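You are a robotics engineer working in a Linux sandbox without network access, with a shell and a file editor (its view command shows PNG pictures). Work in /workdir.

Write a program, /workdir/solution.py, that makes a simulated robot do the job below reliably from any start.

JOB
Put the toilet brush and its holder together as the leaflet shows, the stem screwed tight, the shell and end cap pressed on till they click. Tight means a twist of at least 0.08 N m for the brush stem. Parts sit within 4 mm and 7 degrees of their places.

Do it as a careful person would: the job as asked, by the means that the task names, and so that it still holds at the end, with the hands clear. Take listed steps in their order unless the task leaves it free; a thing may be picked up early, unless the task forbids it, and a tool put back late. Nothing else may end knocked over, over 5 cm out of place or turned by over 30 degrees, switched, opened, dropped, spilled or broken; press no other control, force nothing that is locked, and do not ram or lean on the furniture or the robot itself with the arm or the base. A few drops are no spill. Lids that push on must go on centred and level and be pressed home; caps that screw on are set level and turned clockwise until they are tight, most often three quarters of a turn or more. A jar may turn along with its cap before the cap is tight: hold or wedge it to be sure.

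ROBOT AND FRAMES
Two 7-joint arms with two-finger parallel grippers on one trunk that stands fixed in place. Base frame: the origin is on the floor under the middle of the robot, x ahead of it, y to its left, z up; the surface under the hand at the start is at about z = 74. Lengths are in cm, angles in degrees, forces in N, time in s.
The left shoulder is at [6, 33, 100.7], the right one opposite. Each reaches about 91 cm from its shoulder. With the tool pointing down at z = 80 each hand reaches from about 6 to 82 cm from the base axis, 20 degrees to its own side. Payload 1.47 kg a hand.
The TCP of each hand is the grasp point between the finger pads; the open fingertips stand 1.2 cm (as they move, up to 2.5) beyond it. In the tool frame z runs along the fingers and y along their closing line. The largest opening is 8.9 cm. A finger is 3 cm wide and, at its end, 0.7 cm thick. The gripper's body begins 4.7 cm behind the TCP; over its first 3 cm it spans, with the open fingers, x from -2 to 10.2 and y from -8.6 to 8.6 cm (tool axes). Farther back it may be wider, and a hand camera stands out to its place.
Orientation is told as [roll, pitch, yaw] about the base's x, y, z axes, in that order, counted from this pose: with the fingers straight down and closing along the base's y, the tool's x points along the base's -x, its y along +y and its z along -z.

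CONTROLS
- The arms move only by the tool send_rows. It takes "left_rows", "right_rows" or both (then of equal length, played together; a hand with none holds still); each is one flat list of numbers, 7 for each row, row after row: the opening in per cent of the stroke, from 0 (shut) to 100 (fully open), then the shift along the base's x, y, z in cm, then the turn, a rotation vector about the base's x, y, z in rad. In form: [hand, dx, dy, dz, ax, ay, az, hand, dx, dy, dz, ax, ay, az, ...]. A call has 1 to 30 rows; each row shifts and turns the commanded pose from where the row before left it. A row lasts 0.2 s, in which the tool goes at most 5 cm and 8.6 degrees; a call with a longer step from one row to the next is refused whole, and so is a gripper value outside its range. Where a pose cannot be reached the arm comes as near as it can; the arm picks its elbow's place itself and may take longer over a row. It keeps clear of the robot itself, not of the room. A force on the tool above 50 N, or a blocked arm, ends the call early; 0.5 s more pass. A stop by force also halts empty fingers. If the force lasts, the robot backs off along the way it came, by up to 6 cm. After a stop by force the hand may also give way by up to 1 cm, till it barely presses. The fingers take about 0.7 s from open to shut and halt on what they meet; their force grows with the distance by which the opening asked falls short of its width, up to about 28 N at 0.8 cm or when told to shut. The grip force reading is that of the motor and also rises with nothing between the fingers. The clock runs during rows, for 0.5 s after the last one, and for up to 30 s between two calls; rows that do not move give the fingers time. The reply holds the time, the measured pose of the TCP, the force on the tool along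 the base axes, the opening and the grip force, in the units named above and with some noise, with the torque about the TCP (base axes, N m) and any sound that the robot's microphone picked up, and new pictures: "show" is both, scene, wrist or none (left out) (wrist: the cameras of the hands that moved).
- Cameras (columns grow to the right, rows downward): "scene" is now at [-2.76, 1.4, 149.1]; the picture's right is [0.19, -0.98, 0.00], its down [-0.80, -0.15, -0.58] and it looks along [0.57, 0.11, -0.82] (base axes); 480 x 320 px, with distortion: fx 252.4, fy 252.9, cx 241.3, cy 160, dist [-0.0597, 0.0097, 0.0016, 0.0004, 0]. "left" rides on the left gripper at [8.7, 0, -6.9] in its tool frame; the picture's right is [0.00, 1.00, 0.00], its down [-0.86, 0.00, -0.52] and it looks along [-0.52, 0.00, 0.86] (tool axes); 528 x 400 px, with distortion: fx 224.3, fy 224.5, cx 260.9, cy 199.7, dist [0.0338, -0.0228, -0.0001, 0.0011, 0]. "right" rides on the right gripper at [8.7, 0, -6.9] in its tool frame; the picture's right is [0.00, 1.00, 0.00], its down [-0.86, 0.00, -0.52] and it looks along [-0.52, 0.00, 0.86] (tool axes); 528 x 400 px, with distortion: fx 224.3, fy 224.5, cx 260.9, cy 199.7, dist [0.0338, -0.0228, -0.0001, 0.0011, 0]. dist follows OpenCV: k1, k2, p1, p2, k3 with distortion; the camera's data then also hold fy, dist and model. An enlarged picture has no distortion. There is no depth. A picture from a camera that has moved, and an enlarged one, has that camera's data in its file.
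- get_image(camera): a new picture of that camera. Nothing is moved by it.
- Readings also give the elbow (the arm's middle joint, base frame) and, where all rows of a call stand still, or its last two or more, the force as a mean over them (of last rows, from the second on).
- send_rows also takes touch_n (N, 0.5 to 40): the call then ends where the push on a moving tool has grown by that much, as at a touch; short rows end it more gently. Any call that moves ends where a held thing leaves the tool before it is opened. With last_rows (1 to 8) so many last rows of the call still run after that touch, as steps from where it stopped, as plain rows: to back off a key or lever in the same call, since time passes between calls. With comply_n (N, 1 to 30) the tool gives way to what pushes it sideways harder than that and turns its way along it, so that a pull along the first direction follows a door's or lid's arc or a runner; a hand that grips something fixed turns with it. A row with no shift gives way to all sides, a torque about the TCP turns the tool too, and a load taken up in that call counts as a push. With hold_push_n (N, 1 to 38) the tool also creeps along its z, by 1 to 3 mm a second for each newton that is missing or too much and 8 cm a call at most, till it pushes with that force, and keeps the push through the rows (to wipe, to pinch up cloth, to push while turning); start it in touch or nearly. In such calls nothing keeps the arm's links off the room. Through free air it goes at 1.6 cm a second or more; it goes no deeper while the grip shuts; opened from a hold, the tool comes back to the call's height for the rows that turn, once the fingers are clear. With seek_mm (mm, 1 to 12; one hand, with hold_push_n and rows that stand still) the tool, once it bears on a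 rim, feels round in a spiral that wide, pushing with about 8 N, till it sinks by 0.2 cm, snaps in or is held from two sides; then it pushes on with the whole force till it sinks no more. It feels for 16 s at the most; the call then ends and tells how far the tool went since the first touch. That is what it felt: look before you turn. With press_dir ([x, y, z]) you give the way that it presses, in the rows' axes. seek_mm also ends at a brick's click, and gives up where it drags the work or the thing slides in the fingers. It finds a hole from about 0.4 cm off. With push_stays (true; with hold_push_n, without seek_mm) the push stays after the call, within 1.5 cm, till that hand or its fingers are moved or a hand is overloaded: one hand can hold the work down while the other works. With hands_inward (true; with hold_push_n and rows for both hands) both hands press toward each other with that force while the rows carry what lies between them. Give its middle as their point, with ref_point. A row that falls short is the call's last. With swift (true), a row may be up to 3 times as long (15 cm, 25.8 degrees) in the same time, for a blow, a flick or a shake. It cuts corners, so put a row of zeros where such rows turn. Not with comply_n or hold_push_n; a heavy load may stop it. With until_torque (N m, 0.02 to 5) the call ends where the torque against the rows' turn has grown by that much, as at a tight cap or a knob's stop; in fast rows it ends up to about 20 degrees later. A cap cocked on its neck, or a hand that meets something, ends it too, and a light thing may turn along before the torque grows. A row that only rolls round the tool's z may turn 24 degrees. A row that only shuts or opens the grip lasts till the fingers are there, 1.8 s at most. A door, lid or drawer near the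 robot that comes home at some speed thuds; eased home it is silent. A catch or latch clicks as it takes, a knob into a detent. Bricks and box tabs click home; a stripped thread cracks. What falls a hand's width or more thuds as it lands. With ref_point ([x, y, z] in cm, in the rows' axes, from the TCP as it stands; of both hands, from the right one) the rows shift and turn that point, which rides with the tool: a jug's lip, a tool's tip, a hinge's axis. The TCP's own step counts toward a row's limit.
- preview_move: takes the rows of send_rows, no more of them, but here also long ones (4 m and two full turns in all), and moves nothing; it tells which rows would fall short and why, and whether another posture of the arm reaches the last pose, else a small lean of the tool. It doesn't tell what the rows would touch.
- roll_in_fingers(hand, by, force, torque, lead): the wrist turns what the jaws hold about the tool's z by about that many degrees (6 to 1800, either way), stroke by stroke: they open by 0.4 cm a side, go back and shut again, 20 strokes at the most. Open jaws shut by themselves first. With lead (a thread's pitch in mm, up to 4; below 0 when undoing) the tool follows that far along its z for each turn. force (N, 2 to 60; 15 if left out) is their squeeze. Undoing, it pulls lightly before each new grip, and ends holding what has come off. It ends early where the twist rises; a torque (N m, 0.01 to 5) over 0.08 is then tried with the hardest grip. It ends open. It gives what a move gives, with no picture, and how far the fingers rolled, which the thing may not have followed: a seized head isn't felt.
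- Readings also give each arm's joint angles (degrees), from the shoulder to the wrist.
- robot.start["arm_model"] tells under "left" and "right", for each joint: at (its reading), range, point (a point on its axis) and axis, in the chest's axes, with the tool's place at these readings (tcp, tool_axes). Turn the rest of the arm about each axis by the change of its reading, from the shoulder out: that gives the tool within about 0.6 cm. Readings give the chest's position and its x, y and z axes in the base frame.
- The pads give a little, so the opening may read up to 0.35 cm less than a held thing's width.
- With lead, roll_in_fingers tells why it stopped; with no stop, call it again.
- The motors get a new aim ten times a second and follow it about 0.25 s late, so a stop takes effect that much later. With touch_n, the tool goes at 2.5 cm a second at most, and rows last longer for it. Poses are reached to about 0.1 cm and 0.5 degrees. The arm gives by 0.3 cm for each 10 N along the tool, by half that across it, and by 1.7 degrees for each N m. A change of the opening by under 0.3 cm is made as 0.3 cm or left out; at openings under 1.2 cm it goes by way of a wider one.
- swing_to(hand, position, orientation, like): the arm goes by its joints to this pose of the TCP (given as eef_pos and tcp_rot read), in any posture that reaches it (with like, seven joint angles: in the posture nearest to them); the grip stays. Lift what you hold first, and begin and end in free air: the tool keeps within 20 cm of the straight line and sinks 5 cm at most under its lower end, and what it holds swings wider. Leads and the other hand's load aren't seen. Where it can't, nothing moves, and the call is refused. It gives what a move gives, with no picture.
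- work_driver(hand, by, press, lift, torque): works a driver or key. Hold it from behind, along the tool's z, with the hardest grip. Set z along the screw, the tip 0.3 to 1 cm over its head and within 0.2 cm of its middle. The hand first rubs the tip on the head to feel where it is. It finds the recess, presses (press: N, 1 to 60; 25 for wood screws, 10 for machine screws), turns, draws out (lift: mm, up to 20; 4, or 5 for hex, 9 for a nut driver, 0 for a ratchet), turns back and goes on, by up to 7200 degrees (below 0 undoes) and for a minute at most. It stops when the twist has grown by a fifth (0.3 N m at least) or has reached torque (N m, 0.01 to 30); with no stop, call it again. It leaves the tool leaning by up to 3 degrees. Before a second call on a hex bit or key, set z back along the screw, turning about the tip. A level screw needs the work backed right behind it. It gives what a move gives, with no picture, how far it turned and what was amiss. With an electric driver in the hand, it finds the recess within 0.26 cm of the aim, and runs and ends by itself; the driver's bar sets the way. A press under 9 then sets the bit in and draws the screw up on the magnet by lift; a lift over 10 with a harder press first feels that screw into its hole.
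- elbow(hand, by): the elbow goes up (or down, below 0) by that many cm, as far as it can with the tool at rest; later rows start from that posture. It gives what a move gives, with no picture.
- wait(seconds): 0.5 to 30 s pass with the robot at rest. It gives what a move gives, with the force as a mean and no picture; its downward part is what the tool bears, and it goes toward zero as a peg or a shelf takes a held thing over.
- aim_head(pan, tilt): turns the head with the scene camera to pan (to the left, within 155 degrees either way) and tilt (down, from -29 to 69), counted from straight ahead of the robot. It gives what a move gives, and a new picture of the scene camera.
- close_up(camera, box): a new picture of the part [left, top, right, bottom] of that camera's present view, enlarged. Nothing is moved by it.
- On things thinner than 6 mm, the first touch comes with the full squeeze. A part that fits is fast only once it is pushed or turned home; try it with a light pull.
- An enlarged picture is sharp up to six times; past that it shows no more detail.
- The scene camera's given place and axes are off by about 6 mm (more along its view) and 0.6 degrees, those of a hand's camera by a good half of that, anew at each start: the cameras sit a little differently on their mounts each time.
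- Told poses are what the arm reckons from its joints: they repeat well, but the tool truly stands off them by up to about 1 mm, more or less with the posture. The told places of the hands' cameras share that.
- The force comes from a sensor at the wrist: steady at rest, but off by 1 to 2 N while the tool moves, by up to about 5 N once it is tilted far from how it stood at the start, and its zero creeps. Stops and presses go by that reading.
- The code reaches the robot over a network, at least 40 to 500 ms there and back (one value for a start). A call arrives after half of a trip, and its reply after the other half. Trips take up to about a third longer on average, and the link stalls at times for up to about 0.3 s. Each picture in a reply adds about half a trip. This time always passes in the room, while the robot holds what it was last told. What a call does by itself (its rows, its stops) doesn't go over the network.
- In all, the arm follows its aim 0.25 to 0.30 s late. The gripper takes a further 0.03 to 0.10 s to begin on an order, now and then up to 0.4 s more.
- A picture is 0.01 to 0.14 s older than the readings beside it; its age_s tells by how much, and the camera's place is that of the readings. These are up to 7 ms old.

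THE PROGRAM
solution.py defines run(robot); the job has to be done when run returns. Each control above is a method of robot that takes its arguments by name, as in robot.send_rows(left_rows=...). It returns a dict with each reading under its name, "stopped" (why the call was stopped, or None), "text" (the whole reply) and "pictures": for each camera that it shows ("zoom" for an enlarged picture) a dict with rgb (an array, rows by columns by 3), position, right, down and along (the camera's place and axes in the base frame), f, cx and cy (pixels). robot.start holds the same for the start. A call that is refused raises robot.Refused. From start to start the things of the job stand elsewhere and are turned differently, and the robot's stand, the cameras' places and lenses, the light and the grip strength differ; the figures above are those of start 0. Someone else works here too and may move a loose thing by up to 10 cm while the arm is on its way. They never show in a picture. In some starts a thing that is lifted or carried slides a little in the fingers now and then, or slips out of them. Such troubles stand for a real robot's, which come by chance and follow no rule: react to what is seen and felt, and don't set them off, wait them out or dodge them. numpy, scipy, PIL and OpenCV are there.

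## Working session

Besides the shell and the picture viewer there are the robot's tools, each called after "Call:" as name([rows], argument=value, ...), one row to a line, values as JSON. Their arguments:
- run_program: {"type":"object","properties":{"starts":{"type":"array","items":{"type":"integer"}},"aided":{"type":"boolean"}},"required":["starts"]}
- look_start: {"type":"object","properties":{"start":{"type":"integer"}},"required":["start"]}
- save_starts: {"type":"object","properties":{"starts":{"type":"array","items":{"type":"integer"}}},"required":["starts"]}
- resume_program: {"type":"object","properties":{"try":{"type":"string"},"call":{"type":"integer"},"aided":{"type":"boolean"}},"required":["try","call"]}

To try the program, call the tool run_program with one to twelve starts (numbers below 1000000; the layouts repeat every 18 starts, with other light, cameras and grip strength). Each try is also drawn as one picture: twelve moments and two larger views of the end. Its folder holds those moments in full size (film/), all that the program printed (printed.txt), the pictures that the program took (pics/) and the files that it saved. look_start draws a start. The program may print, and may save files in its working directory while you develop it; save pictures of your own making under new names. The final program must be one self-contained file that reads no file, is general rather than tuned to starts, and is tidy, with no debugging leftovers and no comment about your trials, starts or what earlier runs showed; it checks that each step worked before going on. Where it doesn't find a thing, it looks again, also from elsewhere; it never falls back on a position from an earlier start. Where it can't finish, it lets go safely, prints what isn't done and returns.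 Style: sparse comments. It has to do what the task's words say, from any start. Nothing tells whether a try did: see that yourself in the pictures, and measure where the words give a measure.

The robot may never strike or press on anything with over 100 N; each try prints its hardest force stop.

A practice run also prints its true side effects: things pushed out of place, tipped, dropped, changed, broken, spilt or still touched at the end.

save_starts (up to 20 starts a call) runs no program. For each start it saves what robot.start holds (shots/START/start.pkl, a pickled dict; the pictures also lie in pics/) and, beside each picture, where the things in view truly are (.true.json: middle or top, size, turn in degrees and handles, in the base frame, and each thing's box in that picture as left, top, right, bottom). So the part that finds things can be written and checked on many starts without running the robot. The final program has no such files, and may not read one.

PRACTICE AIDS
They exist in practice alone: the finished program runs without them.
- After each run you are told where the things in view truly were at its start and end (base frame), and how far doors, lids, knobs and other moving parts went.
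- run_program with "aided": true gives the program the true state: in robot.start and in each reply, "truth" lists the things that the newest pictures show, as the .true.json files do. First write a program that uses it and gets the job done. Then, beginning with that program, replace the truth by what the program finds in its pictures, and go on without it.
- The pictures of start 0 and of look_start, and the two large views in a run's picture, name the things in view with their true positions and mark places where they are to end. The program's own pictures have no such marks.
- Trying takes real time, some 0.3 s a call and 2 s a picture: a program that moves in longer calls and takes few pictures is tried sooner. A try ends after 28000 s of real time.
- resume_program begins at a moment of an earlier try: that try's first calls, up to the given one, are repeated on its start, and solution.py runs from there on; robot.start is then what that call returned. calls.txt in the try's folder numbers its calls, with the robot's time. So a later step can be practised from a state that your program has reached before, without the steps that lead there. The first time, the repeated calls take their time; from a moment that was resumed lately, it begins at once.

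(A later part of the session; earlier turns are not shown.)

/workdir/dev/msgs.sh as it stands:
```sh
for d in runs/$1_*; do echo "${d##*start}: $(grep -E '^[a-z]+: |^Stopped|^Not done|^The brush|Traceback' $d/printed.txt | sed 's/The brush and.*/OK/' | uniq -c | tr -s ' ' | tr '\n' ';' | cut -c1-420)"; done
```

Call:
run_program(starts=[1044,1045,1046,1047,1049,1050,1051,1053,1054,1055], aided=true)

```text
start 1044: the program ran to its end; ended at 946 s after 569 calls; force stops 1, the hardest at 50 N; side effects: none; picture: runs/049_start1044/film.png
truly, at the start (base frame, cm): holder foot middle [49.0, 13.1, 74.9], turned -173.0 degrees; drip cup middle [44.3, 42.8, 79.6], turned -140.0 degrees; brush head middle [39.4, 2.3, 80.9], turned 11.0 degrees; splash guard middle [36.9, 26.4, 75.2], turned -109.0 degrees; handle grip middle [53.3, 3.2, 78.2], turned 65.0 degrees; holder shell middle [49.8, 28.6, 76.9], turned 97.0 degrees; brush stem middle [55.3, -20.9, 83.0], turned -92.0 degrees; end cap middle [60.0, 0.6, 75.0], turned -93.0 degrees; brush parts board middle [45.4, -15.1, 75.6], turned -92.0 degrees; cistern block box middle [61.0, -33.5, 78.1], turned -86.0 degrees; holder parts board middle [47.2, 46.2, 74.5], turned -94.0 degrees; cistern block box middle [70.0, -33.0, 78.1], turned -96.0 degrees; brush leaflet middle [78.2, 14.3, 87.3], turned -92.0 degrees
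truly, at the end (base frame, cm): holder foot middle [47.7, 12.2, 74.9], turned -158.0 degrees; drip cup middle [47.7, 12.2, 81.7], turned -159.0 degrees; brush head middle [47.7, 12.2, 84.2], turned 22.0 degrees; splash guard middle [47.7, 12.3, 87.0], turned 20.0 degrees; handle grip middle [47.7, 12.2, 101.3], turned -1.0 degrees; holder shell middle [47.7, 12.2, 80.1], turned -157.0 degrees; brush stem middle [47.7, 12.2, 98.3], turned 56.0 degrees; end cap middle [47.7, 12.2, 106.6], turned -70.0 degrees; cistern block box middle [61.0, -33.5, 78.1], turned -86.0 degrees; brush parts board middle [45.4, -15.1, 75.6], turned -92.0 degrees; holder parts board middle [47.2, 46.2, 74.5], turned -94.0 degrees; yellow display tray left front ear middle [56.1, -48.9, 74.1], turned to 0.0 degrees (shut 90.0, open 0.0); bleach ticket middle [53.6, 77.2, 77.1], turned -90.0 degrees
truly, parts that move: yellow display tray left front ear turns from 90 (shut) to 0 (open) degrees: 0 at the start, 0 to 0 on the way, 0 at the end; yellow display tray left inner wall turns from 90 (shut) to 0 (open) degrees: 0 at the start, 0 to 0 on the way, 0 at the end; yellow display tray left wall top turns from 90 (shut) to 0 (open) degrees: 0 at the start, 0 to 0 on the way, 0 at the end; yellow display tray left outer wall turns from 90 (shut) to 0 (open) degrees: 0 at the start, 0 to 0 on the way, 0 at the end; yellow display tray left back ear turns from 90 (shut) to 0 (open) degrees: 0 at the start, 0 to 0 on the way, 0 at the end

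start 1045: the program ran to its end; ended at 671 s after 438 calls; force stops 0; side effects: none; picture: runs/049_start1045/film.png
truly, at the start (base frame, cm): holder foot middle [48.2, 15.6, 74.9], turned -48.0 degrees; drip cup middle [46.3, 47.2, 79.6], turned -93.0 degrees; brush head middle [31.3, 7.9, 80.9], turned -104.0 degrees; splash guard middle [53.7, 34.0, 75.7], turned 112.0 degrees; handle grip middle [64.7, -10.3, 75.1], turned -97.0 degrees; holder shell middle [40.4, 33.4, 77.3], turned -26.0 degrees; brush stem middle [54.0, -17.0, 83.0], turned -99.0 degrees; end cap middle [39.2, -25.7, 75.0], turned -21.0 degrees; brush parts board middle [45.0, -9.9, 75.6], turned -99.0 degrees; holder parts board middle [46.3, 47.2, 74.5], turned -93.0 degrees; brush leaflet middle [74.6, 20.3, 87.3], turned -87.0 degrees; cistern block box middle [61.0, -33.5, 78.1], turned -86.0 degrees
truly, at the end (base frame, cm): holder foot middle [48.2, 15.6, 74.9], turned -48.0 degrees; drip cup middle [48.3, 15.6, 81.7], turned 133.0 degrees; brush head middle [48.1, 15.6, 84.2], turned -47.0 degrees; splash guard middle [48.2, 15.6, 87.0], turned 134.0 degrees; handle grip middle [48.1, 15.6, 101.3], turned 164.0 degrees; holder shell middle [48.2, 15.6, 80.1], turned -48.0 degrees; brush stem middle [48.1, 15.6, 98.3], turned 29.0 degrees; end cap middle [48.1, 15.6, 106.6], turned 1.0 degrees; cistern block box middle [61.0, -33.5, 78.1], turned -86.0 degrees; holder parts board middle [46.3, 47.2, 74.5], turned -93.0 degrees; yellow display tray left front ear middle [56.1, -48.9, 74.1], turned to 0.0 degrees (shut 90.0, open 0.0); bleach ticket middle [53.6, 77.2, 77.1], turned -90.0 degrees
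truly, parts that move: yellow display tray left front ear turns from 90 (shut) to 0 (open) degrees: 0 at the start, 0 to 0 on the way, 0 at the end; yellow display tray left inner wall turns from 90 (shut) to 0 (open) degrees: 0 at the start, 0 to 0 on the way, 0 at the end; yellow display tray left wall top turns from 90 (shut) to 0 (open) degrees: 0 at the start, 0 to 0 on the way, 0 at the end; yellow display tray left outer wall turns from 90 (shut) to 0 (open) degrees: 0 at the start, 0 to 0 on the way, 0 at the end; yellow display tray left back ear turns from 90 (shut) to 0 (open) degrees: 0 at the start, 0 to 0 on the way, 0 at the end; yellow display tray front wall turns from 90 (shut) to 0 (open) degrees: 0 at the start, 0 to 0 on the way, 0 at the end

start 1046: the program ran to its end; ended at 803 s after 531 calls; force stops 1, the hardest at 50 N; side effects: none; picture: runs/049_start1046/film.png
truly, at the start (base frame, cm): holder foot middle [54.2, 15.6, 74.9], turned -145.0 degrees; drip cup middle [47.3, 46.9, 79.6], turned -84.0 degrees; brush head middle [35.0, 7.3, 80.9], turned -76.0 degrees; splash guard middle [53.0, 33.8, 75.6], turned -105.0 degrees; handle grip middle [43.3, 4.4, 78.2], turned 44.0 degrees; holder shell middle [64.7, 50.9, 77.4], turned -129.0 degrees; brush stem middle [55.2, -24.0, 83.0], turned -96.0 degrees; end cap middle [52.6, 4.3, 75.0], turned -129.0 degrees; brush parts board middle [45.8, -17.6, 75.6], turned -96.0 degrees; brush leaflet middle [75.1, 18.9, 87.3], turned -90.0 degrees; holder parts board middle [47.3, 46.9, 74.5], turned -84.0 degrees; cistern block box middle [61.0, -33.5, 78.1], turned -86.0 degrees
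truly, at the end (base frame, cm): holder foot middle [54.2, 15.9, 74.9], turned -143.0 degrees; drip cup middle [54.2, 15.9, 81.7], turned -145.0 degrees; brush head middle [54.3, 16.0, 84.2], turned -143.0 degrees; splash guard middle [54.3, 16.0, 87.0], turned -145.0 degrees; handle grip middle [54.3, 16.0, 101.3], turned 109.0 degrees; holder shell middle [54.2, 15.9, 80.1], turned -143.0 degrees; brush stem middle [54.3, 16.0, 98.3], turned -8.0 degrees; end cap middle [54.3, 16.0, 106.6], turned -86.0 degrees; cistern block box middle [61.0, -33.5, 78.1], turned -86.0 degrees; brush parts board middle [45.8, -17.6, 75.6], turned -96.0 degrees; holder parts board middle [47.3, 46.9, 74.5], turned -84.0 degrees; yellow display tray left front ear middle [56.1, -48.9, 74.1], turned to 0.0 degrees (shut 90.0, open 0.0); bleach ticket middle [53.6, 77.2, 77.1], turned -90.0 degrees
truly, parts that move: yellow display tray left front ear turns from 90 (shut) to 0 (open) degrees: 0 at the start, 0 to 0 on the way, 0 at the end; yellow display tray left inner wall turns from 90 (shut) to 0 (open) degrees: 0 at the start, 0 to 0 on the way, 0 at the end; yellow display tray left wall top turns from 90 (shut) to 0 (open) degrees: 0 at the start, 0 to 0 on the way, 0 at the end; yellow display tray left outer wall turns from 90 (shut) to 0 (open) degrees: 0 at the start, 0 to 0 on the way, 0 at the end; yellow display tray front wall turns from 90 (shut) to 0 (open) degrees: 0 at the start, 0 to 0 on the way, 0 at the end; yellow display tray left back ear turns from 90 (shut) to 0 (open) degrees: 0 at the start, 0 to 0 on the way, 0 at the end

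start 1047: the program ran to its end; ended at 685 s after 536 calls; force stops 0; side effects: none; picture: runs/049_start1047/film.png
truly, at the start (base frame, cm): holder foot middle [48.2, 9.6, 74.9], turned 131.0 degrees; drip cup middle [41.9, 39.8, 79.6], turned -84.0 degrees; brush head middle [40.2, -2.7, 80.9], turned -35.0 degrees; splash guard middle [32.2, 22.7, 75.2], turned -3.0 degrees; handle grip middle [28.8, 7.1, 78.2], turned -98.0 degrees; holder shell middle [22.9, 36.6, 77.2], turned -88.0 degrees; brush stem middle [48.9, -27.1, 83.0], turned -87.0 degrees; end cap middle [30.7, -31.4, 75.8], turned -159.0 degrees; brush parts board middle [38.6, -22.1, 75.6], turned -87.0 degrees; cistern block box middle [56.0, -38.5, 78.1], turned -86.0 degrees; brush leaflet middle [71.2, 8.9, 87.3], turned -94.0 degrees; holder parts board middle [41.9, 39.8, 74.5], turned -84.0 degrees; cistern block box middle [65.0, -38.0, 78.1], turned -96.0 degrees; yellow display tray left inner wall middle [60.5, -48.1, 74.1], turned to 0.0 degrees (shut 90.0, open 0.0); yellow display tray left front ear middle [51.1, -53.9, 74.1], turned to 0.0 degrees (shut 90.0, open 0.0)
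truly, at the end (base frame, cm): holder foot middle [48.4, 9.6, 74.9], turned 133.0 degrees; drip cup middle [48.4, 9.6, 81.7], turned 131.0 degrees; brush head middle [48.6, 9.6, 84.2], turned -49.0 degrees; splash guard middle [48.5, 9.5, 87.0], turned -48.0 degrees; handle grip middle [48.6, 9.6, 101.3], turned -52.0 degrees; holder shell middle [48.4, 9.6, 80.1], turned 133.0 degrees; brush stem middle [48.6, 9.6, 98.3], turned 13.0 degrees; end cap middle [48.6, 9.6, 106.6], turned 156.0 degrees; cistern block box middle [56.0, -38.5, 78.1], turned -86.0 degrees; brush parts board middle [38.6, -22.1, 75.6], turned -87.0 degrees; bleach ticket middle [48.6, 72.2, 77.1], turned -90.0 degrees; toilet cleaner ticket middle [53.4, 72.2, 77.1], turned -90.0 degrees; small toilet cleaner bottle middle [61.5, 65.1, 82.9], turned 78.0 degrees; cistern block box middle [65.0, -38.0, 78.1], turned -96.0 degrees; yellow display tray left front ear middle [51.1, -53.9, 74.1], turned to 0.0 degrees (shut 90.0, open 0.0); small floor cleaner bottle middle [61.6, 74.0, 82.9], turned -100.0 degrees
truly, parts that move: yellow display tray left inner wall turns from 90 (shut) to 0 (open) degrees: 0 at the start, 0 to 0 on the way, 0 at the end; yellow display tray left front ear turns from 90 (shut) to 0 (open) degrees: 0 at the start, 0 to 0 on the way, 0 at the end; yellow display tray left wall top turns from 90 (shut) to 0 (open) degrees: 0 at the start, 0 to 0 on the way, 0 at the end; yellow display tray left outer wall turns from 90 (shut) to 0 (open) degrees: 0 at the start, 0 to 0 on the way, 0 at the end; yellow display tray left back ear turns from 90 (shut) to 0 (open) degrees: 0 at the start, 0 to 0 on the way, 0 at the end

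start 1049: the program ran to its end; ended at 588 s after 420 calls; force stops 0; side effects: none; picture: runs/049_start1049/film.png
truly, at the start (base frame, cm): holder foot middle [56.8, 25.1, 74.9], turned 66.0 degrees; drip cup middle [58.0, 60.5, 79.6], turned -104.0 degrees; brush head middle [62.8, -10.3, 81.7], turned 39.0 degrees; splash guard middle [69.9, 49.9, 76.0], turned -98.0 degrees; handle grip middle [65.8, 9.3, 78.2], turned 122.0 degrees; holder shell middle [45.8, 45.9, 77.2], turned 93.0 degrees; brush stem middle [68.1, -10.1, 83.0], turned -90.0 degrees; end cap middle [69.5, -5.9, 75.8], turned -32.0 degrees; brush parts board middle [58.1, -4.5, 75.6], turned -90.0 degrees; cistern block box middle [71.0, -23.5, 78.1], turned -86.0 degrees; yellow display tray left front ear middle [66.1, -38.9, 74.1], turned to 0.0 degrees (shut 90.0, open 0.0)
truly, at the end (base frame, cm): holder foot middle [56.7, 25.0, 74.9], turned 65.0 degrees; drip cup middle [56.7, 25.1, 81.7], turned -116.0 degrees; brush head middle [56.8, 25.1, 84.2], turned 64.0 degrees; splash guard middle [56.8, 25.1, 87.0], turned -115.0 degrees; handle grip middle [56.8, 25.1, 101.3], turned 98.0 degrees; holder shell middle [56.7, 25.0, 80.1], turned -115.0 degrees; brush stem middle [56.8, 25.1, 98.3], turned 65.0 degrees; end cap middle [56.8, 25.1, 106.6], turned 80.0 degrees
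truly, parts that move: yellow display tray left front ear turns from 90 (shut) to 0 (open) degrees: 0 at the start, 0 to 0 on the way, 0 at the end; yellow display tray left inner wall turns from 90 (shut) to 0 (open) degrees: 0 at the start, 0 to 0 on the way, 0 at the end; yellow display tray left wall top turns from 90 (shut) to 0 (open) degrees: 0 at the start, 0 to 0 on the way, 0 at the end; yellow display tray left outer wall turns from 90 (shut) to 0 (open) degrees: 0 at the start, 0 to 0 on the way, 0 at the end; yellow display tray left back ear turns from 90 (shut) to 0 (open) degrees: 0 at the start, 0 to 0 on the way, 0 at the end; yellow display tray front wall turns from 90 (shut) to 0 (open) degrees: 0 at the start, 0 to 0 on the way, 0 at the end

start 1050: the program ran to its end; ended at 690 s after 504 calls; force stops 0; side effects: none; picture: runs/049_start1050/film.png
truly, at the start (base frame, cm): holder foot middle [59.7, 25.2, 74.9], turned -95.0 degrees; drip cup middle [50.2, 52.6, 79.6], turned -95.0 degrees; brush head middle [42.7, 21.3, 80.9], turned 37.0 degrees; splash guard middle [39.2, 33.5, 75.2], turned 115.0 degrees; handle grip middle [59.1, -5.0, 79.0], turned 33.0 degrees; holder shell middle [54.0, 40.6, 77.5], turned 171.0 degrees; brush stem middle [61.6, -15.2, 83.0], turned -91.0 degrees; end cap middle [49.7, 4.4, 75.0], turned -34.0 degrees; brush parts board middle [51.7, -9.5, 75.6], turned -91.0 degrees; cistern block box middle [66.0, -28.5, 78.1], turned -86.0 degrees; cistern block box middle [75.0, -28.0, 78.1], turned -96.0 degrees; yellow display tray left front ear middle [61.1, -43.9, 74.1], turned to 0.0 degrees (shut 90.0, open 0.0)
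truly, at the end (base frame, cm): holder foot middle [59.8, 24.8, 74.9], turned -91.0 degrees; drip cup middle [59.8, 24.8, 81.7], turned 88.0 degrees; brush head middle [59.9, 24.8, 84.2], turned 88.0 degrees; splash guard middle [59.8, 24.8, 87.0], turned 89.0 degrees; handle grip middle [59.9, 24.8, 101.3], turned 124.0 degrees; holder shell middle [59.8, 24.8, 80.1], turned 89.0 degrees; brush stem middle [59.9, 24.8, 98.3], turned -131.0 degrees; end cap middle [59.9, 24.8, 106.6], turned 130.0 degrees; holder parts board middle [50.2, 52.6, 74.5], turned -95.0 degrees; cistern block box middle [66.0, -28.5, 78.1], turned -86.0 degrees; yellow display tray left front ear middle [61.1, -43.9, 74.1], turned to 0.0 degrees (shut 90.0, open 0.0)
truly, parts that move: yellow display tray left front ear turns from 90 (shut) to 0 (open) degrees: 0 at the start, 0 to 0 on the way, 0 at the end; yellow display tray left inner wall turns from 90 (shut) to 0 (open) degrees: 0 at the start, 0 to 0 on the way, 0 at the end; yellow display tray left wall top turns from 90 (shut) to 0 (open) degrees: 0 at the start, 0 to 0 on the way, 0 at the end; yellow display tray front wall turns from 90 (shut) to 0 (open) degrees: 0 at the start, 0 to 0 on the way, 0 at the end; yellow display tray left outer wall turns from 90 (shut) to 0 (open) degrees: 0 at the start, 0 to 0 on the way, 0 at the end; yellow display tray left back ear turns from 90 (shut) to 0 (open) degrees: 0 at the start, 0 to 0 on the way, 0 at the end

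start 1051: the program ran to its end; ended at 693 s after 476 calls; force stops 0; side effects: none; picture: runs/049_start1051/film.png
truly, at the start (base frame, cm): holder foot middle [51.0, 17.6, 74.9], turned -15.0 degrees; drip cup middle [48.8, 47.6, 79.6], turned -43.0 degrees; brush head middle [40.3, -20.2, 81.7], turned -22.0 degrees; splash guard middle [35.8, 42.1, 75.7], turned -62.0 degrees; handle grip middle [40.0, 17.2, 78.2], turned 123.0 degrees; holder shell middle [59.1, 34.8, 77.3], turned -33.0 degrees; brush stem middle [61.6, -17.6, 83.0], turned -88.0 degrees; end cap middle [61.3, 9.0, 75.0], turned 167.0 degrees; brush parts board middle [51.4, -12.4, 75.6], turned -88.0 degrees; holder parts board middle [52.1, 49.1, 74.5], turned -91.0 degrees; cistern block box middle [66.0, -28.5, 78.1], turned -86.0 degrees; cistern block box middle [75.0, -28.0, 78.1], turned -96.0 degrees; yellow display tray left front ear middle [61.1, -43.9, 74.1], turned to 0.0 degrees (shut 90.0, open 0.0); brush leaflet middle [83.0, 16.5, 87.3], turned -94.0 degrees; yellow display tray left inner wall middle [70.5, -38.0, 74.1], turned to 0.0 degrees (shut 90.0, open 0.0)
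truly, at the end (base frame, cm): holder foot middle [50.6, 16.7, 74.9], turned -14.0 degrees; drip cup middle [50.6, 16.7, 81.7], turned -16.0 degrees; brush head middle [50.5, 16.6, 84.2], turned -16.0 degrees; splash guard middle [50.6, 16.7, 87.0], turned -16.0 degrees; handle grip middle [50.5, 16.6, 101.3], turned -69.0 degrees; holder shell middle [50.6, 16.7, 80.1], turned -14.0 degrees; brush stem middle [50.5, 16.6, 98.3], turned 23.0 degrees; end cap middle [50.5, 16.6, 106.6], turned 144.0 degrees; holder parts board middle [52.1, 49.1, 74.5], turned -91.0 degrees; cistern block box middle [66.0, -28.5, 78.1], turned -86.0 degrees; yellow display tray left front ear middle [61.1, -43.9, 74.1], turned to 0.0 degrees (shut 90.0, open 0.0)
truly, parts that move: yellow display tray left front ear turns from 90 (shut) to 0 (open) degrees: 0 at the start, 0 to 0 on the way, 0 at the end; yellow display tray left inner wall turns from 90 (shut) to 0 (open) degrees: 0 at the start, 0 to 0 on the way, 0 at the end; yellow display tray left wall top turns from 90 (shut) to 0 (open) degrees: 0 at the start, 0 to 0 on the way, 0 at the end; yellow display tray left outer wall turns from 90 (shut) to 0 (open) degrees: 0 at the start, 0 to 0 on the way, 0 at the end; yellow display tray front wall turns from 90 (shut) to 0 (open) degrees: 0 at the start, 0 to 0 on the way, 0 at the end; yellow display tray left back ear turns from 90 (shut) to 0 (open) degrees: 0 at the start, 0 to 0 on the way, 0 at the end

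start 1053: the program ran to its end; ended at 715 s after 400 calls; force stops 0; side effects: none; picture: runs/049_start1053/film.png
truly, at the start (base frame, cm): holder foot middle [41.2, 16.5, 74.9], turned 122.0 degrees; drip cup middle [39.5, 50.9, 79.6], turned 122.0 degrees; brush head middle [29.7, 5.8, 80.9], turned 13.0 degrees; splash guard middle [25.7, 54.4, 75.9], turned 177.0 degrees; handle grip middle [57.3, -20.9, 79.0], turned 74.0 degrees; holder shell middle [58.1, 54.6, 77.5], turned -19.0 degrees; brush stem middle [52.8, -17.1, 83.0], turned -91.0 degrees; end cap middle [32.9, 32.4, 75.0], turned 39.0 degrees; brush parts board middle [42.9, -11.4, 75.6], turned -91.0 degrees; cistern block box middle [56.0, -28.5, 78.1], turned -86.0 degrees; cistern block box middle [65.0, -28.0, 78.1], turned -96.0 degrees; yellow display tray left inner wall middle [60.5, -38.1, 74.1], turned to 0.0 degrees (shut 90.0, open 0.0); yellow display tray left front ear middle [51.1, -43.9, 74.1], turned to 0.0 degrees (shut 90.0, open 0.0); yellow display tray left wall top middle [60.5, -41.0, 74.1], turned to 0.0 degrees (shut 90.0, open 0.0); brush leaflet middle [73.3, 23.6, 87.3], turned -95.0 degrees; yellow display tray left outer wall middle [60.5, -44.0, 74.1], turned to 0.0 degrees (shut 90.0, open 0.0)
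truly, at the end (base frame, cm): holder foot middle [41.3, 16.4, 74.9], turned 123.0 degrees; drip cup middle [41.3, 16.4, 81.7], turned 121.0 degrees; brush head middle [41.4, 16.3, 84.2], turned 122.0 degrees; splash guard middle [41.3, 16.4, 87.0], turned 121.0 degrees; handle grip middle [41.4, 16.3, 101.3], turned 97.0 degrees; holder shell middle [41.3, 16.4, 80.1], turned -58.0 degrees; brush stem middle [41.4, 16.3, 98.3], turned 23.0 degrees; end cap middle [41.4, 16.3, 106.6], turned 40.0 degrees; cistern block box middle [56.0, -28.5, 78.1], turned -86.0 degrees; yellow display tray left front ear middle [51.1, -43.9, 74.1], turned to 0.0 degrees (shut 90.0, open 0.0); holder parts board middle [42.3, 50.6, 74.5], turned -79.0 degrees; yellow display tray left inner wall middle [60.5, -38.1, 74.1], turned to 0.0 degrees (shut 90.0, open 0.0); cistern block box middle [65.0, -28.0, 78.1], turned -96.0 degrees; yellow display tray left wall top middle [60.5, -41.0, 74.1], turned to 0.0 degrees (shut 90.0, open 0.0); yellow display tray left outer wall middle [60.5, -44.0, 74.1], turned to 0.0 degrees (shut 90.0, open 0.0); brush parts board middle [42.9, -11.4, 75.6], turned -91.0 degrees
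truly, parts that move: yellow display tray left inner wall turns from 90 (shut) to 0 (open) degrees: 0 at the start, 0 to 0 on the way, 0 at the end; yellow display tray left front ear turns from 90 (shut) to 0 (open) degrees: 0 at the start, 0 to 0 on the way, 0 at the end; yellow display tray left wall top turns from 90 (shut) to 0 (open) degrees: 0 at the start, 0 to 0 on the way, 0 at the end; yellow display tray left outer wall turns from 90 (shut) to 0 (open) degrees: 0 at the start, 0 to 0 on the way, 0 at the end; yellow display tray left back ear turns from 90 (shut) to 0 (open) degrees: 0 at the start, 0 to 0 on the way, 0 at the end

start 1054: the program ran to its end; ended at 731 s after 514 calls; force stops 0; side effects: none; picture: runs/049_start1054/film.png
truly, at the start (base frame, cm): holder foot middle [52.3, 9.0, 74.9], turned -85.0 degrees; drip cup middle [46.7, 36.5, 79.6], turned 100.0 degrees; brush head middle [38.9, 13.9, 80.9], turned -16.0 degrees; splash guard middle [33.5, 24.2, 75.6], turned -91.0 degrees; handle grip middle [63.7, 4.9, 78.2], turned -174.0 degrees; holder shell middle [55.9, 43.8, 77.7], turned -143.0 degrees; brush stem middle [58.0, -19.1, 83.0], turned -85.0 degrees; end cap middle [63.9, -32.2, 75.0], turned -165.0 degrees; brush parts board middle [47.6, -14.6, 75.6], turned -85.0 degrees; cistern block box middle [61.0, -38.5, 78.1], turned -86.0 degrees; holder parts board middle [45.1, 39.7, 74.5], turned -82.0 degrees; cistern block box middle [70.0, -38.0, 78.1], turned -96.0 degrees; brush leaflet middle [77.8, 7.8, 87.3], turned -89.0 degrees
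truly, at the end (base frame, cm): holder foot middle [52.6, 8.5, 74.9], turned -79.0 degrees; drip cup middle [52.6, 8.6, 81.7], turned 100.0 degrees; brush head middle [52.6, 8.6, 84.2], turned -78.0 degrees; splash guard middle [52.6, 8.6, 87.0], turned -79.0 degrees; handle grip middle [52.6, 8.6, 101.3], turned 118.0 degrees; holder shell middle [52.6, 8.5, 80.1], turned 101.0 degrees; brush stem middle [52.6, 8.6, 98.3], turned 101.0 degrees; end cap middle [52.6, 8.6, 106.6], turned -27.0 degrees; cistern block box middle [61.0, -38.5, 78.1], turned -86.0 degrees; bleach ticket middle [53.6, 72.2, 77.1], turned -90.0 degrees; brush parts board middle [47.6, -14.6, 75.6], turned -85.0 degrees
truly, parts that move: yellow display tray left inner wall turns from 90 (shut) to 0 (open) degrees: 0 at the start, 0 to 0 on the way, 0 at the end; yellow display tray left front ear turns from 90 (shut) to 0 (open) degrees: 0 at the start, 0 to 0 on the way, 0 at the end; yellow display tray left wall top turns from 90 (shut) to 0 (open) degrees: 0 at the start, 0 to 0 on the way, 0 at the end; yellow display tray left outer wall turns from 90 (shut) to 0 (open) degrees: 0 at the start, 0 to 0 on the way, 0 at the end; yellow display tray left back ear turns from 90 (shut) to 0 (open) degrees: 0 at the start, 0 to 0 on the way, 0 at the end

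start 1055: the program ran to its end; ended at 693 s after 488 calls; force stops 0; side effects: none; picture: runs/049_start1055/film.png
truly, at the start (base frame, cm): holder foot middle [49.5, 17.7, 74.9], turned 18.0 degrees; drip cup middle [47.1, 45.9, 79.6], turned -81.0 degrees; brush head middle [41.9, 2.3, 80.9], turned 166.0 degrees; splash guard middle [59.9, 51.7, 76.0], turned 36.0 degrees; handle grip middle [36.6, 15.2, 78.2], turned -89.0 degrees; holder shell middle [55.3, 32.3, 77.2], turned 128.0 degrees; brush stem middle [58.5, -19.5, 83.0], turned -90.0 degrees; end cap middle [50.5, -8.5, 75.8], turned 1.0 degrees; brush leaflet middle [77.0, 11.0, 87.3], turned -93.0 degrees; holder parts board middle [47.1, 45.9, 74.5], turned -81.0 degrees; brush parts board middle [48.5, -14.0, 75.6], turned -90.0 degrees; cistern block box middle [61.0, -33.5, 78.1], turned -86.0 degrees
truly, at the end (base frame, cm): holder foot middle [49.8, 18.1, 74.9], turned 23.0 degrees; drip cup middle [49.8, 18.2, 81.7], turned -158.0 degrees; brush head middle [49.9, 18.1, 84.2], turned -157.0 degrees; splash guard middle [49.9, 18.3, 87.0], turned 21.0 degrees; handle grip middle [49.9, 18.1, 101.3], turned -110.0 degrees; holder shell middle [49.8, 18.1, 80.1], turned -156.0 degrees; brush stem middle [49.9, 18.1, 98.3], turned 9.0 degrees; end cap middle [49.9, 18.1, 106.6], turned 23.0 degrees; cistern block box middle [61.0, -33.5, 78.1], turned -86.0 degrees; holder parts board middle [47.1, 45.9, 74.5], turned -81.0 degrees; yellow display tray left front ear middle [56.1, -48.9, 74.1], turned to 0.0 degrees (shut 90.0, open 0.0); brush parts board middle [48.5, -14.0, 75.6], turned -90.0 degrees; bleach ticket middle [53.6, 77.2, 77.1], turned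 -90.0 degrees
truly, parts that move: yellow display tray left front ear turns from 90 (shut) to 0 (open) degrees: 0 at the start, 0 to 0 on the way, 0 at the end; yellow display tray left inner wall turns from 90 (shut) to 0 (open) degrees: 0 at the start, 0 to 0 on the way, 0 at the end; yellow display tray left wall top turns from 90 (shut) to 0 (open) degrees: 0 at the start, 0 to 0 on the way, 0 at the end; yellow display tray left outer wall turns from 90 (shut) to 0 (open) degrees: 0 at the start, 0 to 0 on the way, 0 at the end; yellow display tray front wall turns from 90 (shut) to 0 (open) degrees: 0 at the start, 0 to 0 on the way, 0 at the end
```

```bash
cd /workdir; cat src/*.py > solution.py; cp -r src src_049; bash dev/msgs.sh 049; python3 dev/odd.py 049 2>&1 | tr '|' '\n' | grep -v -E 'press:d cap|press: grip' | tr '\n' '|' | sed 's/049_start/\n/g' | cut -c1-330; echo; grep -H -E 'above 50|blocked|too (high|large)|exceed' runs/049_start104[46]/printed.txt | cut -c1-330
```

```text
1044:  1 cup: the fingers did not get hold of it; 1 stem: it is not tight yet; 1 OK;
1045:  1 OK;
1046:  3 stem: no hand can bring it to its place; 1 stem: it is not tight yet; 1 OK;
1047:  1 stem: it is not tight yet; 1 OK;
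1049:  1 OK;
1050:  1 OK;
1051:  1 OK;
1053:  1 OK;
1054:  1 stem: it is not tight yet; 1 OK;
1055:  1 OK;

1044 336 STOP | 336 screw: stem moved older foot [-1.3 -0.9  0. ] 15 | 336 screw: stem moved drip cup [-1.3 -0.7  0. ] 14 | 336 screw: stem moved brush head [-0.8 -0.5  0.7] 15 | 336 screw: stem moved lash guard [-0.9 -0.4  0.7] 112 | 336 screw: stem moved lder shell [-1.2 -0.9 -0.1] 16 | 340 screw: stem moved brush head [-0.4 -
1045 |
1046 312 STOP | 312 screw: stem moved lash guard [0.  0.3 0.7] 30|
1047 291 screw: stem moved lash guard [0.  0.  0.7] 31 |
1049 290 screw: stem moved brush head [-0.3  0.1  0. ] -8| 445 insert:d cap moved older foot [-0.4 -0.9  0. ] 1 | 445 insert:d cap moved drip cup [-0.5 -0.9  0. ] 0 | 445 insert:d cap moved brush head [-0.5 -0.7  0. ] 1 | 445 insert:d cap moved lash guard [-0.4 -0.8  0.2] 0 | 445 insert:d cap moved lder shell [-0.5 -1.  -0.1] 1|
1053 |
1054 288 screw: stem moved lash guard [ 0.  -0.2  0.7] 21|
1055 291 screw: stem moved lash guard [0.1 0.3 0.7] 33 |
```

```bash
cd /workdir && grep -h ' #336 ' runs/049_start1044/printed.txt | cut -c1-420; cat > dev/x2.py <<'E'
import numpy as np
last = {}
def delta(r):
    T = {t['name']: t for t in r.get('truth', [])}; out = []
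    for n in ('drip cup', 'splash guard'):
        if n in T:
            d = (T[n]['yaw'] - last.get(n, T[n]['yaw']) + 180) % 360 - 180; last[n] = T[n]['yaw']; out.append(f'{d:.0f}')
    z = T.get('splash guard', {}).get('centre', [0, 0, 0])[2]
    last['xy'] = T.get('drip cup', {}).get('centre', last.get('xy'))
    return '/'.join(out) + ('^' if z > 87.3 else '') + ('!' + r['stopped'][:22] if r.get('stopped') else '')
def run(robot):
    print(delta(robot.roll_in_fingers(hand='left', by=120, lead=1, torque=0.11)))
    for force in [15, 6, 30] * 5:
        out = [f'F{force}']
        for by in (480, 360):
            r = robot.roll_in_fingers(hand='left', by=by, lead=1, torque=0.11, force=force); out.append(delta(r))
        d = np.r_[last['xy'][:2], 106.3] - r['left_eef_pos']
        robot.send_rows(left_rows=[24, *d, 0, 0, 0])
        a = np.radians(21)
        for k in range(8):
            r = robot.send_rows(left_rows=[9, 0, 0, 0, 0, 0, 0] * 3 + [9, 0, 0, 0.0058, 0, 0, a] * 5 + [9, 0, 0, 0, 0, 0, 0] * 3 + [24, 0, 0, 0, 0, 0, 0] * 3 + [24, 0, 0, 0, 0, 0, -a] * 5)
        out.append('un ' + delta(r)); print(*out, [t['centre'][2] for t in r['truth'] if t['name'] == 'brush stem'], flush=True)
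    print(' ' * 2600)
E
cp dev/x2.py solution.py
```

```text
 #336 t598 roll L {'by': 480, 'lead': 1, 'torque': 0.11} [48.99, 12.87, 106.12] [0.5, -0.7, 167.3] F [-0.1, -1.6, -0.5] op 1.2 stops so far: 1, the hardest at 50 N | stopped: the force on the tool passed its limit at 50 N (the readings are from after the stop); the commanded pose is now the measured one | fingers rolled: 85.0 | strokes: 2
```

Call:
resume_program(try="043_start1023", call=280, aided=true)

```text
start 1023: the program ran to its end; ended at 1970 s after 166 calls; force stops 0; side effects: none; picture: runs/050_start1023/film.png
truly, at the start (base frame, cm): holder foot middle [53.9, 23.2, 74.9], turned -26.0 degrees; drip cup middle [52.0, 50.7, 79.6], turned -41.0 degrees; brush head middle [78.3, -4.0, 80.9], turned 86.0 degrees; splash guard middle [48.3, 36.1, 75.2], turned -2.0 degrees; handle grip middle [38.5, -7.1, 79.0], turned -24.0 degrees; holder shell middle [69.1, 57.1, 77.1], turned -173.0 degrees; brush stem middle [58.7, -12.6, 83.0], turned -97.0 degrees; end cap middle [62.7, 10.1, 75.0], turned 77.0 degrees; brush parts board middle [49.4, -5.9, 75.6], turned -97.0 degrees; brush leaflet middle [82.2, 25.4, 87.3], turned -91.0 degrees; cistern block box middle [66.0, -28.5, 78.1], turned -86.0 degrees; holder parts board middle [49.9, 52.7, 74.5], turned -95.0 degrees; cistern block box middle [75.0, -28.0, 78.1], turned -96.0 degrees
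truly, at the end (base frame, cm): holder foot middle [54.0, 23.3, 74.9], turned -28.0 degrees; drip cup middle [53.9, 23.4, 81.7], turned -26.0 degrees; brush head middle [53.9, 23.4, 84.2], turned -24.0 degrees; splash guard middle [53.9, 23.4, 87.0], turned -24.0 degrees; handle grip middle [38.5, -7.1, 79.0], turned -24.0 degrees; holder shell middle [54.0, 23.3, 80.1], turned -28.0 degrees; brush stem middle [53.9, 23.4, 98.3], turned 103.0 degrees; end cap middle [62.7, 10.1, 75.0], turned 77.0 degrees; brush leaflet middle [82.2, 25.4, 87.3], turned -91.0 degrees; brush parts board middle [49.4, -5.9, 75.6], turned -97.0 degrees; holder parts board middle [49.9, 52.7, 74.5], turned -95.0 degrees; cistern block box middle [66.0, -28.5, 78.1], turned -86.0 degrees; yellow display tray left front ear middle [61.1, -43.9, 74.1], turned to 0.0 degrees (shut 90.0, open 0.0)
truly, parts that move: yellow display tray left front ear turns from 90 (shut) to 0 (open) degrees: 0 at the start, 0 to 0 on the way, 0 at the end; yellow display tray left inner wall turns from 90 (shut) to 0 (open) degrees: 0 at the start, 0 to 0 on the way, 0 at the end; yellow display tray left wall top turns from 90 (shut) to 0 (open) degrees: 0 at the start, 0 to 0 on the way, 0 at the end; yellow display tray left outer wall turns from 90 (shut) to 0 (open) degrees: 0 at the start, 0 to 0 on the way, 0 at the end; yellow display tray left back ear turns from 90 (shut) to 0 (open) degrees: 0 at the start, 0 to 0 on the way, 0 at the end; yellow display tray front wall turns from 90 (shut) to 0 (open) degrees: 0 at the start, 0 to 0 on the way, 0 at the end
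```

```bash
cd /workdir && cat src/*.py > solution.py; cut -c1-150 runs/050_start1023/printed.txt | head -17
```

```text
0/0
F15 -3/-2 0/0 un 4/3 [98.5]
F6 -3/-2 0/-1 un 3/3 [98.5]
F30 -2/-2 0/0 un 2/3 [98.5]
F15 0/-1 -1/0 un 1/0 [98.5]
F6 -1/0 -1/-1 un 1/1 [98.5]
F30 -2/-3 0/0 un 1/1 [98.5]
F15 -1/-1 -1/-1 un 2/2 [98.5]
F6 -2/-2 -1/0!the twist at the wrist un 4/3 [98.3]
F30 -4/-3!the twist at the wrist -1/-1!the twist at the wrist un 4/5 [98.4]
F15 -3/-5!the twist at the wrist 0/0!the twist at the wrist un 4/4 [98.3]
F6 -4/-3!the twist at the wrist 0/-1!the twist at the wrist un 4/4 [98.3]
F30 -4/-3!the twist at the wrist -1/0!the twist at the wrist un 5/4 [98.3]
F15 -4/-4!the twist at the wrist -1/0!the twist at the wrist un 5/4 [98.4]
F6 -1/0 -3/-3!the twist at the wrist un 4/3 [98.4]
F30 -4/-4!the twist at the wrist 0/0!the twist at the wrist un 4/5 [98.3]
                                                                                                                                                      
```

```bash
cd /workdir && ls && wc -l src/*.py solution.py && cat src/*.py | diff - solution.py && echo same; python3 -m pyflakes solution.py 2>&1 | head
```

```text
am.py
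dev
ed.py
last.sh
lay.py
lg.sh
mk.sh
mk2.sh
mont.py
pics
runs
seg.sh
shots
sm.sh
solution.py
src
src_024
src_027
src_038
src_043
src_047
src_049
start0
tr.py
wy.sh
   109 src/a_geo.py
   267 src/b_arm.py
    51 src/bb_grasp.py
    81 src/c_shape.py
   214 src/d_parts.py
   196 src/e_view.py
    87 src/f_find.py
   241 src/g_scene.py
   130 src/h_move.py
   169 src/i_plan.py
   363 src/j_job.py
  1908 solution.py
  3816 total
same
python3.13: No module named pyflakes
```

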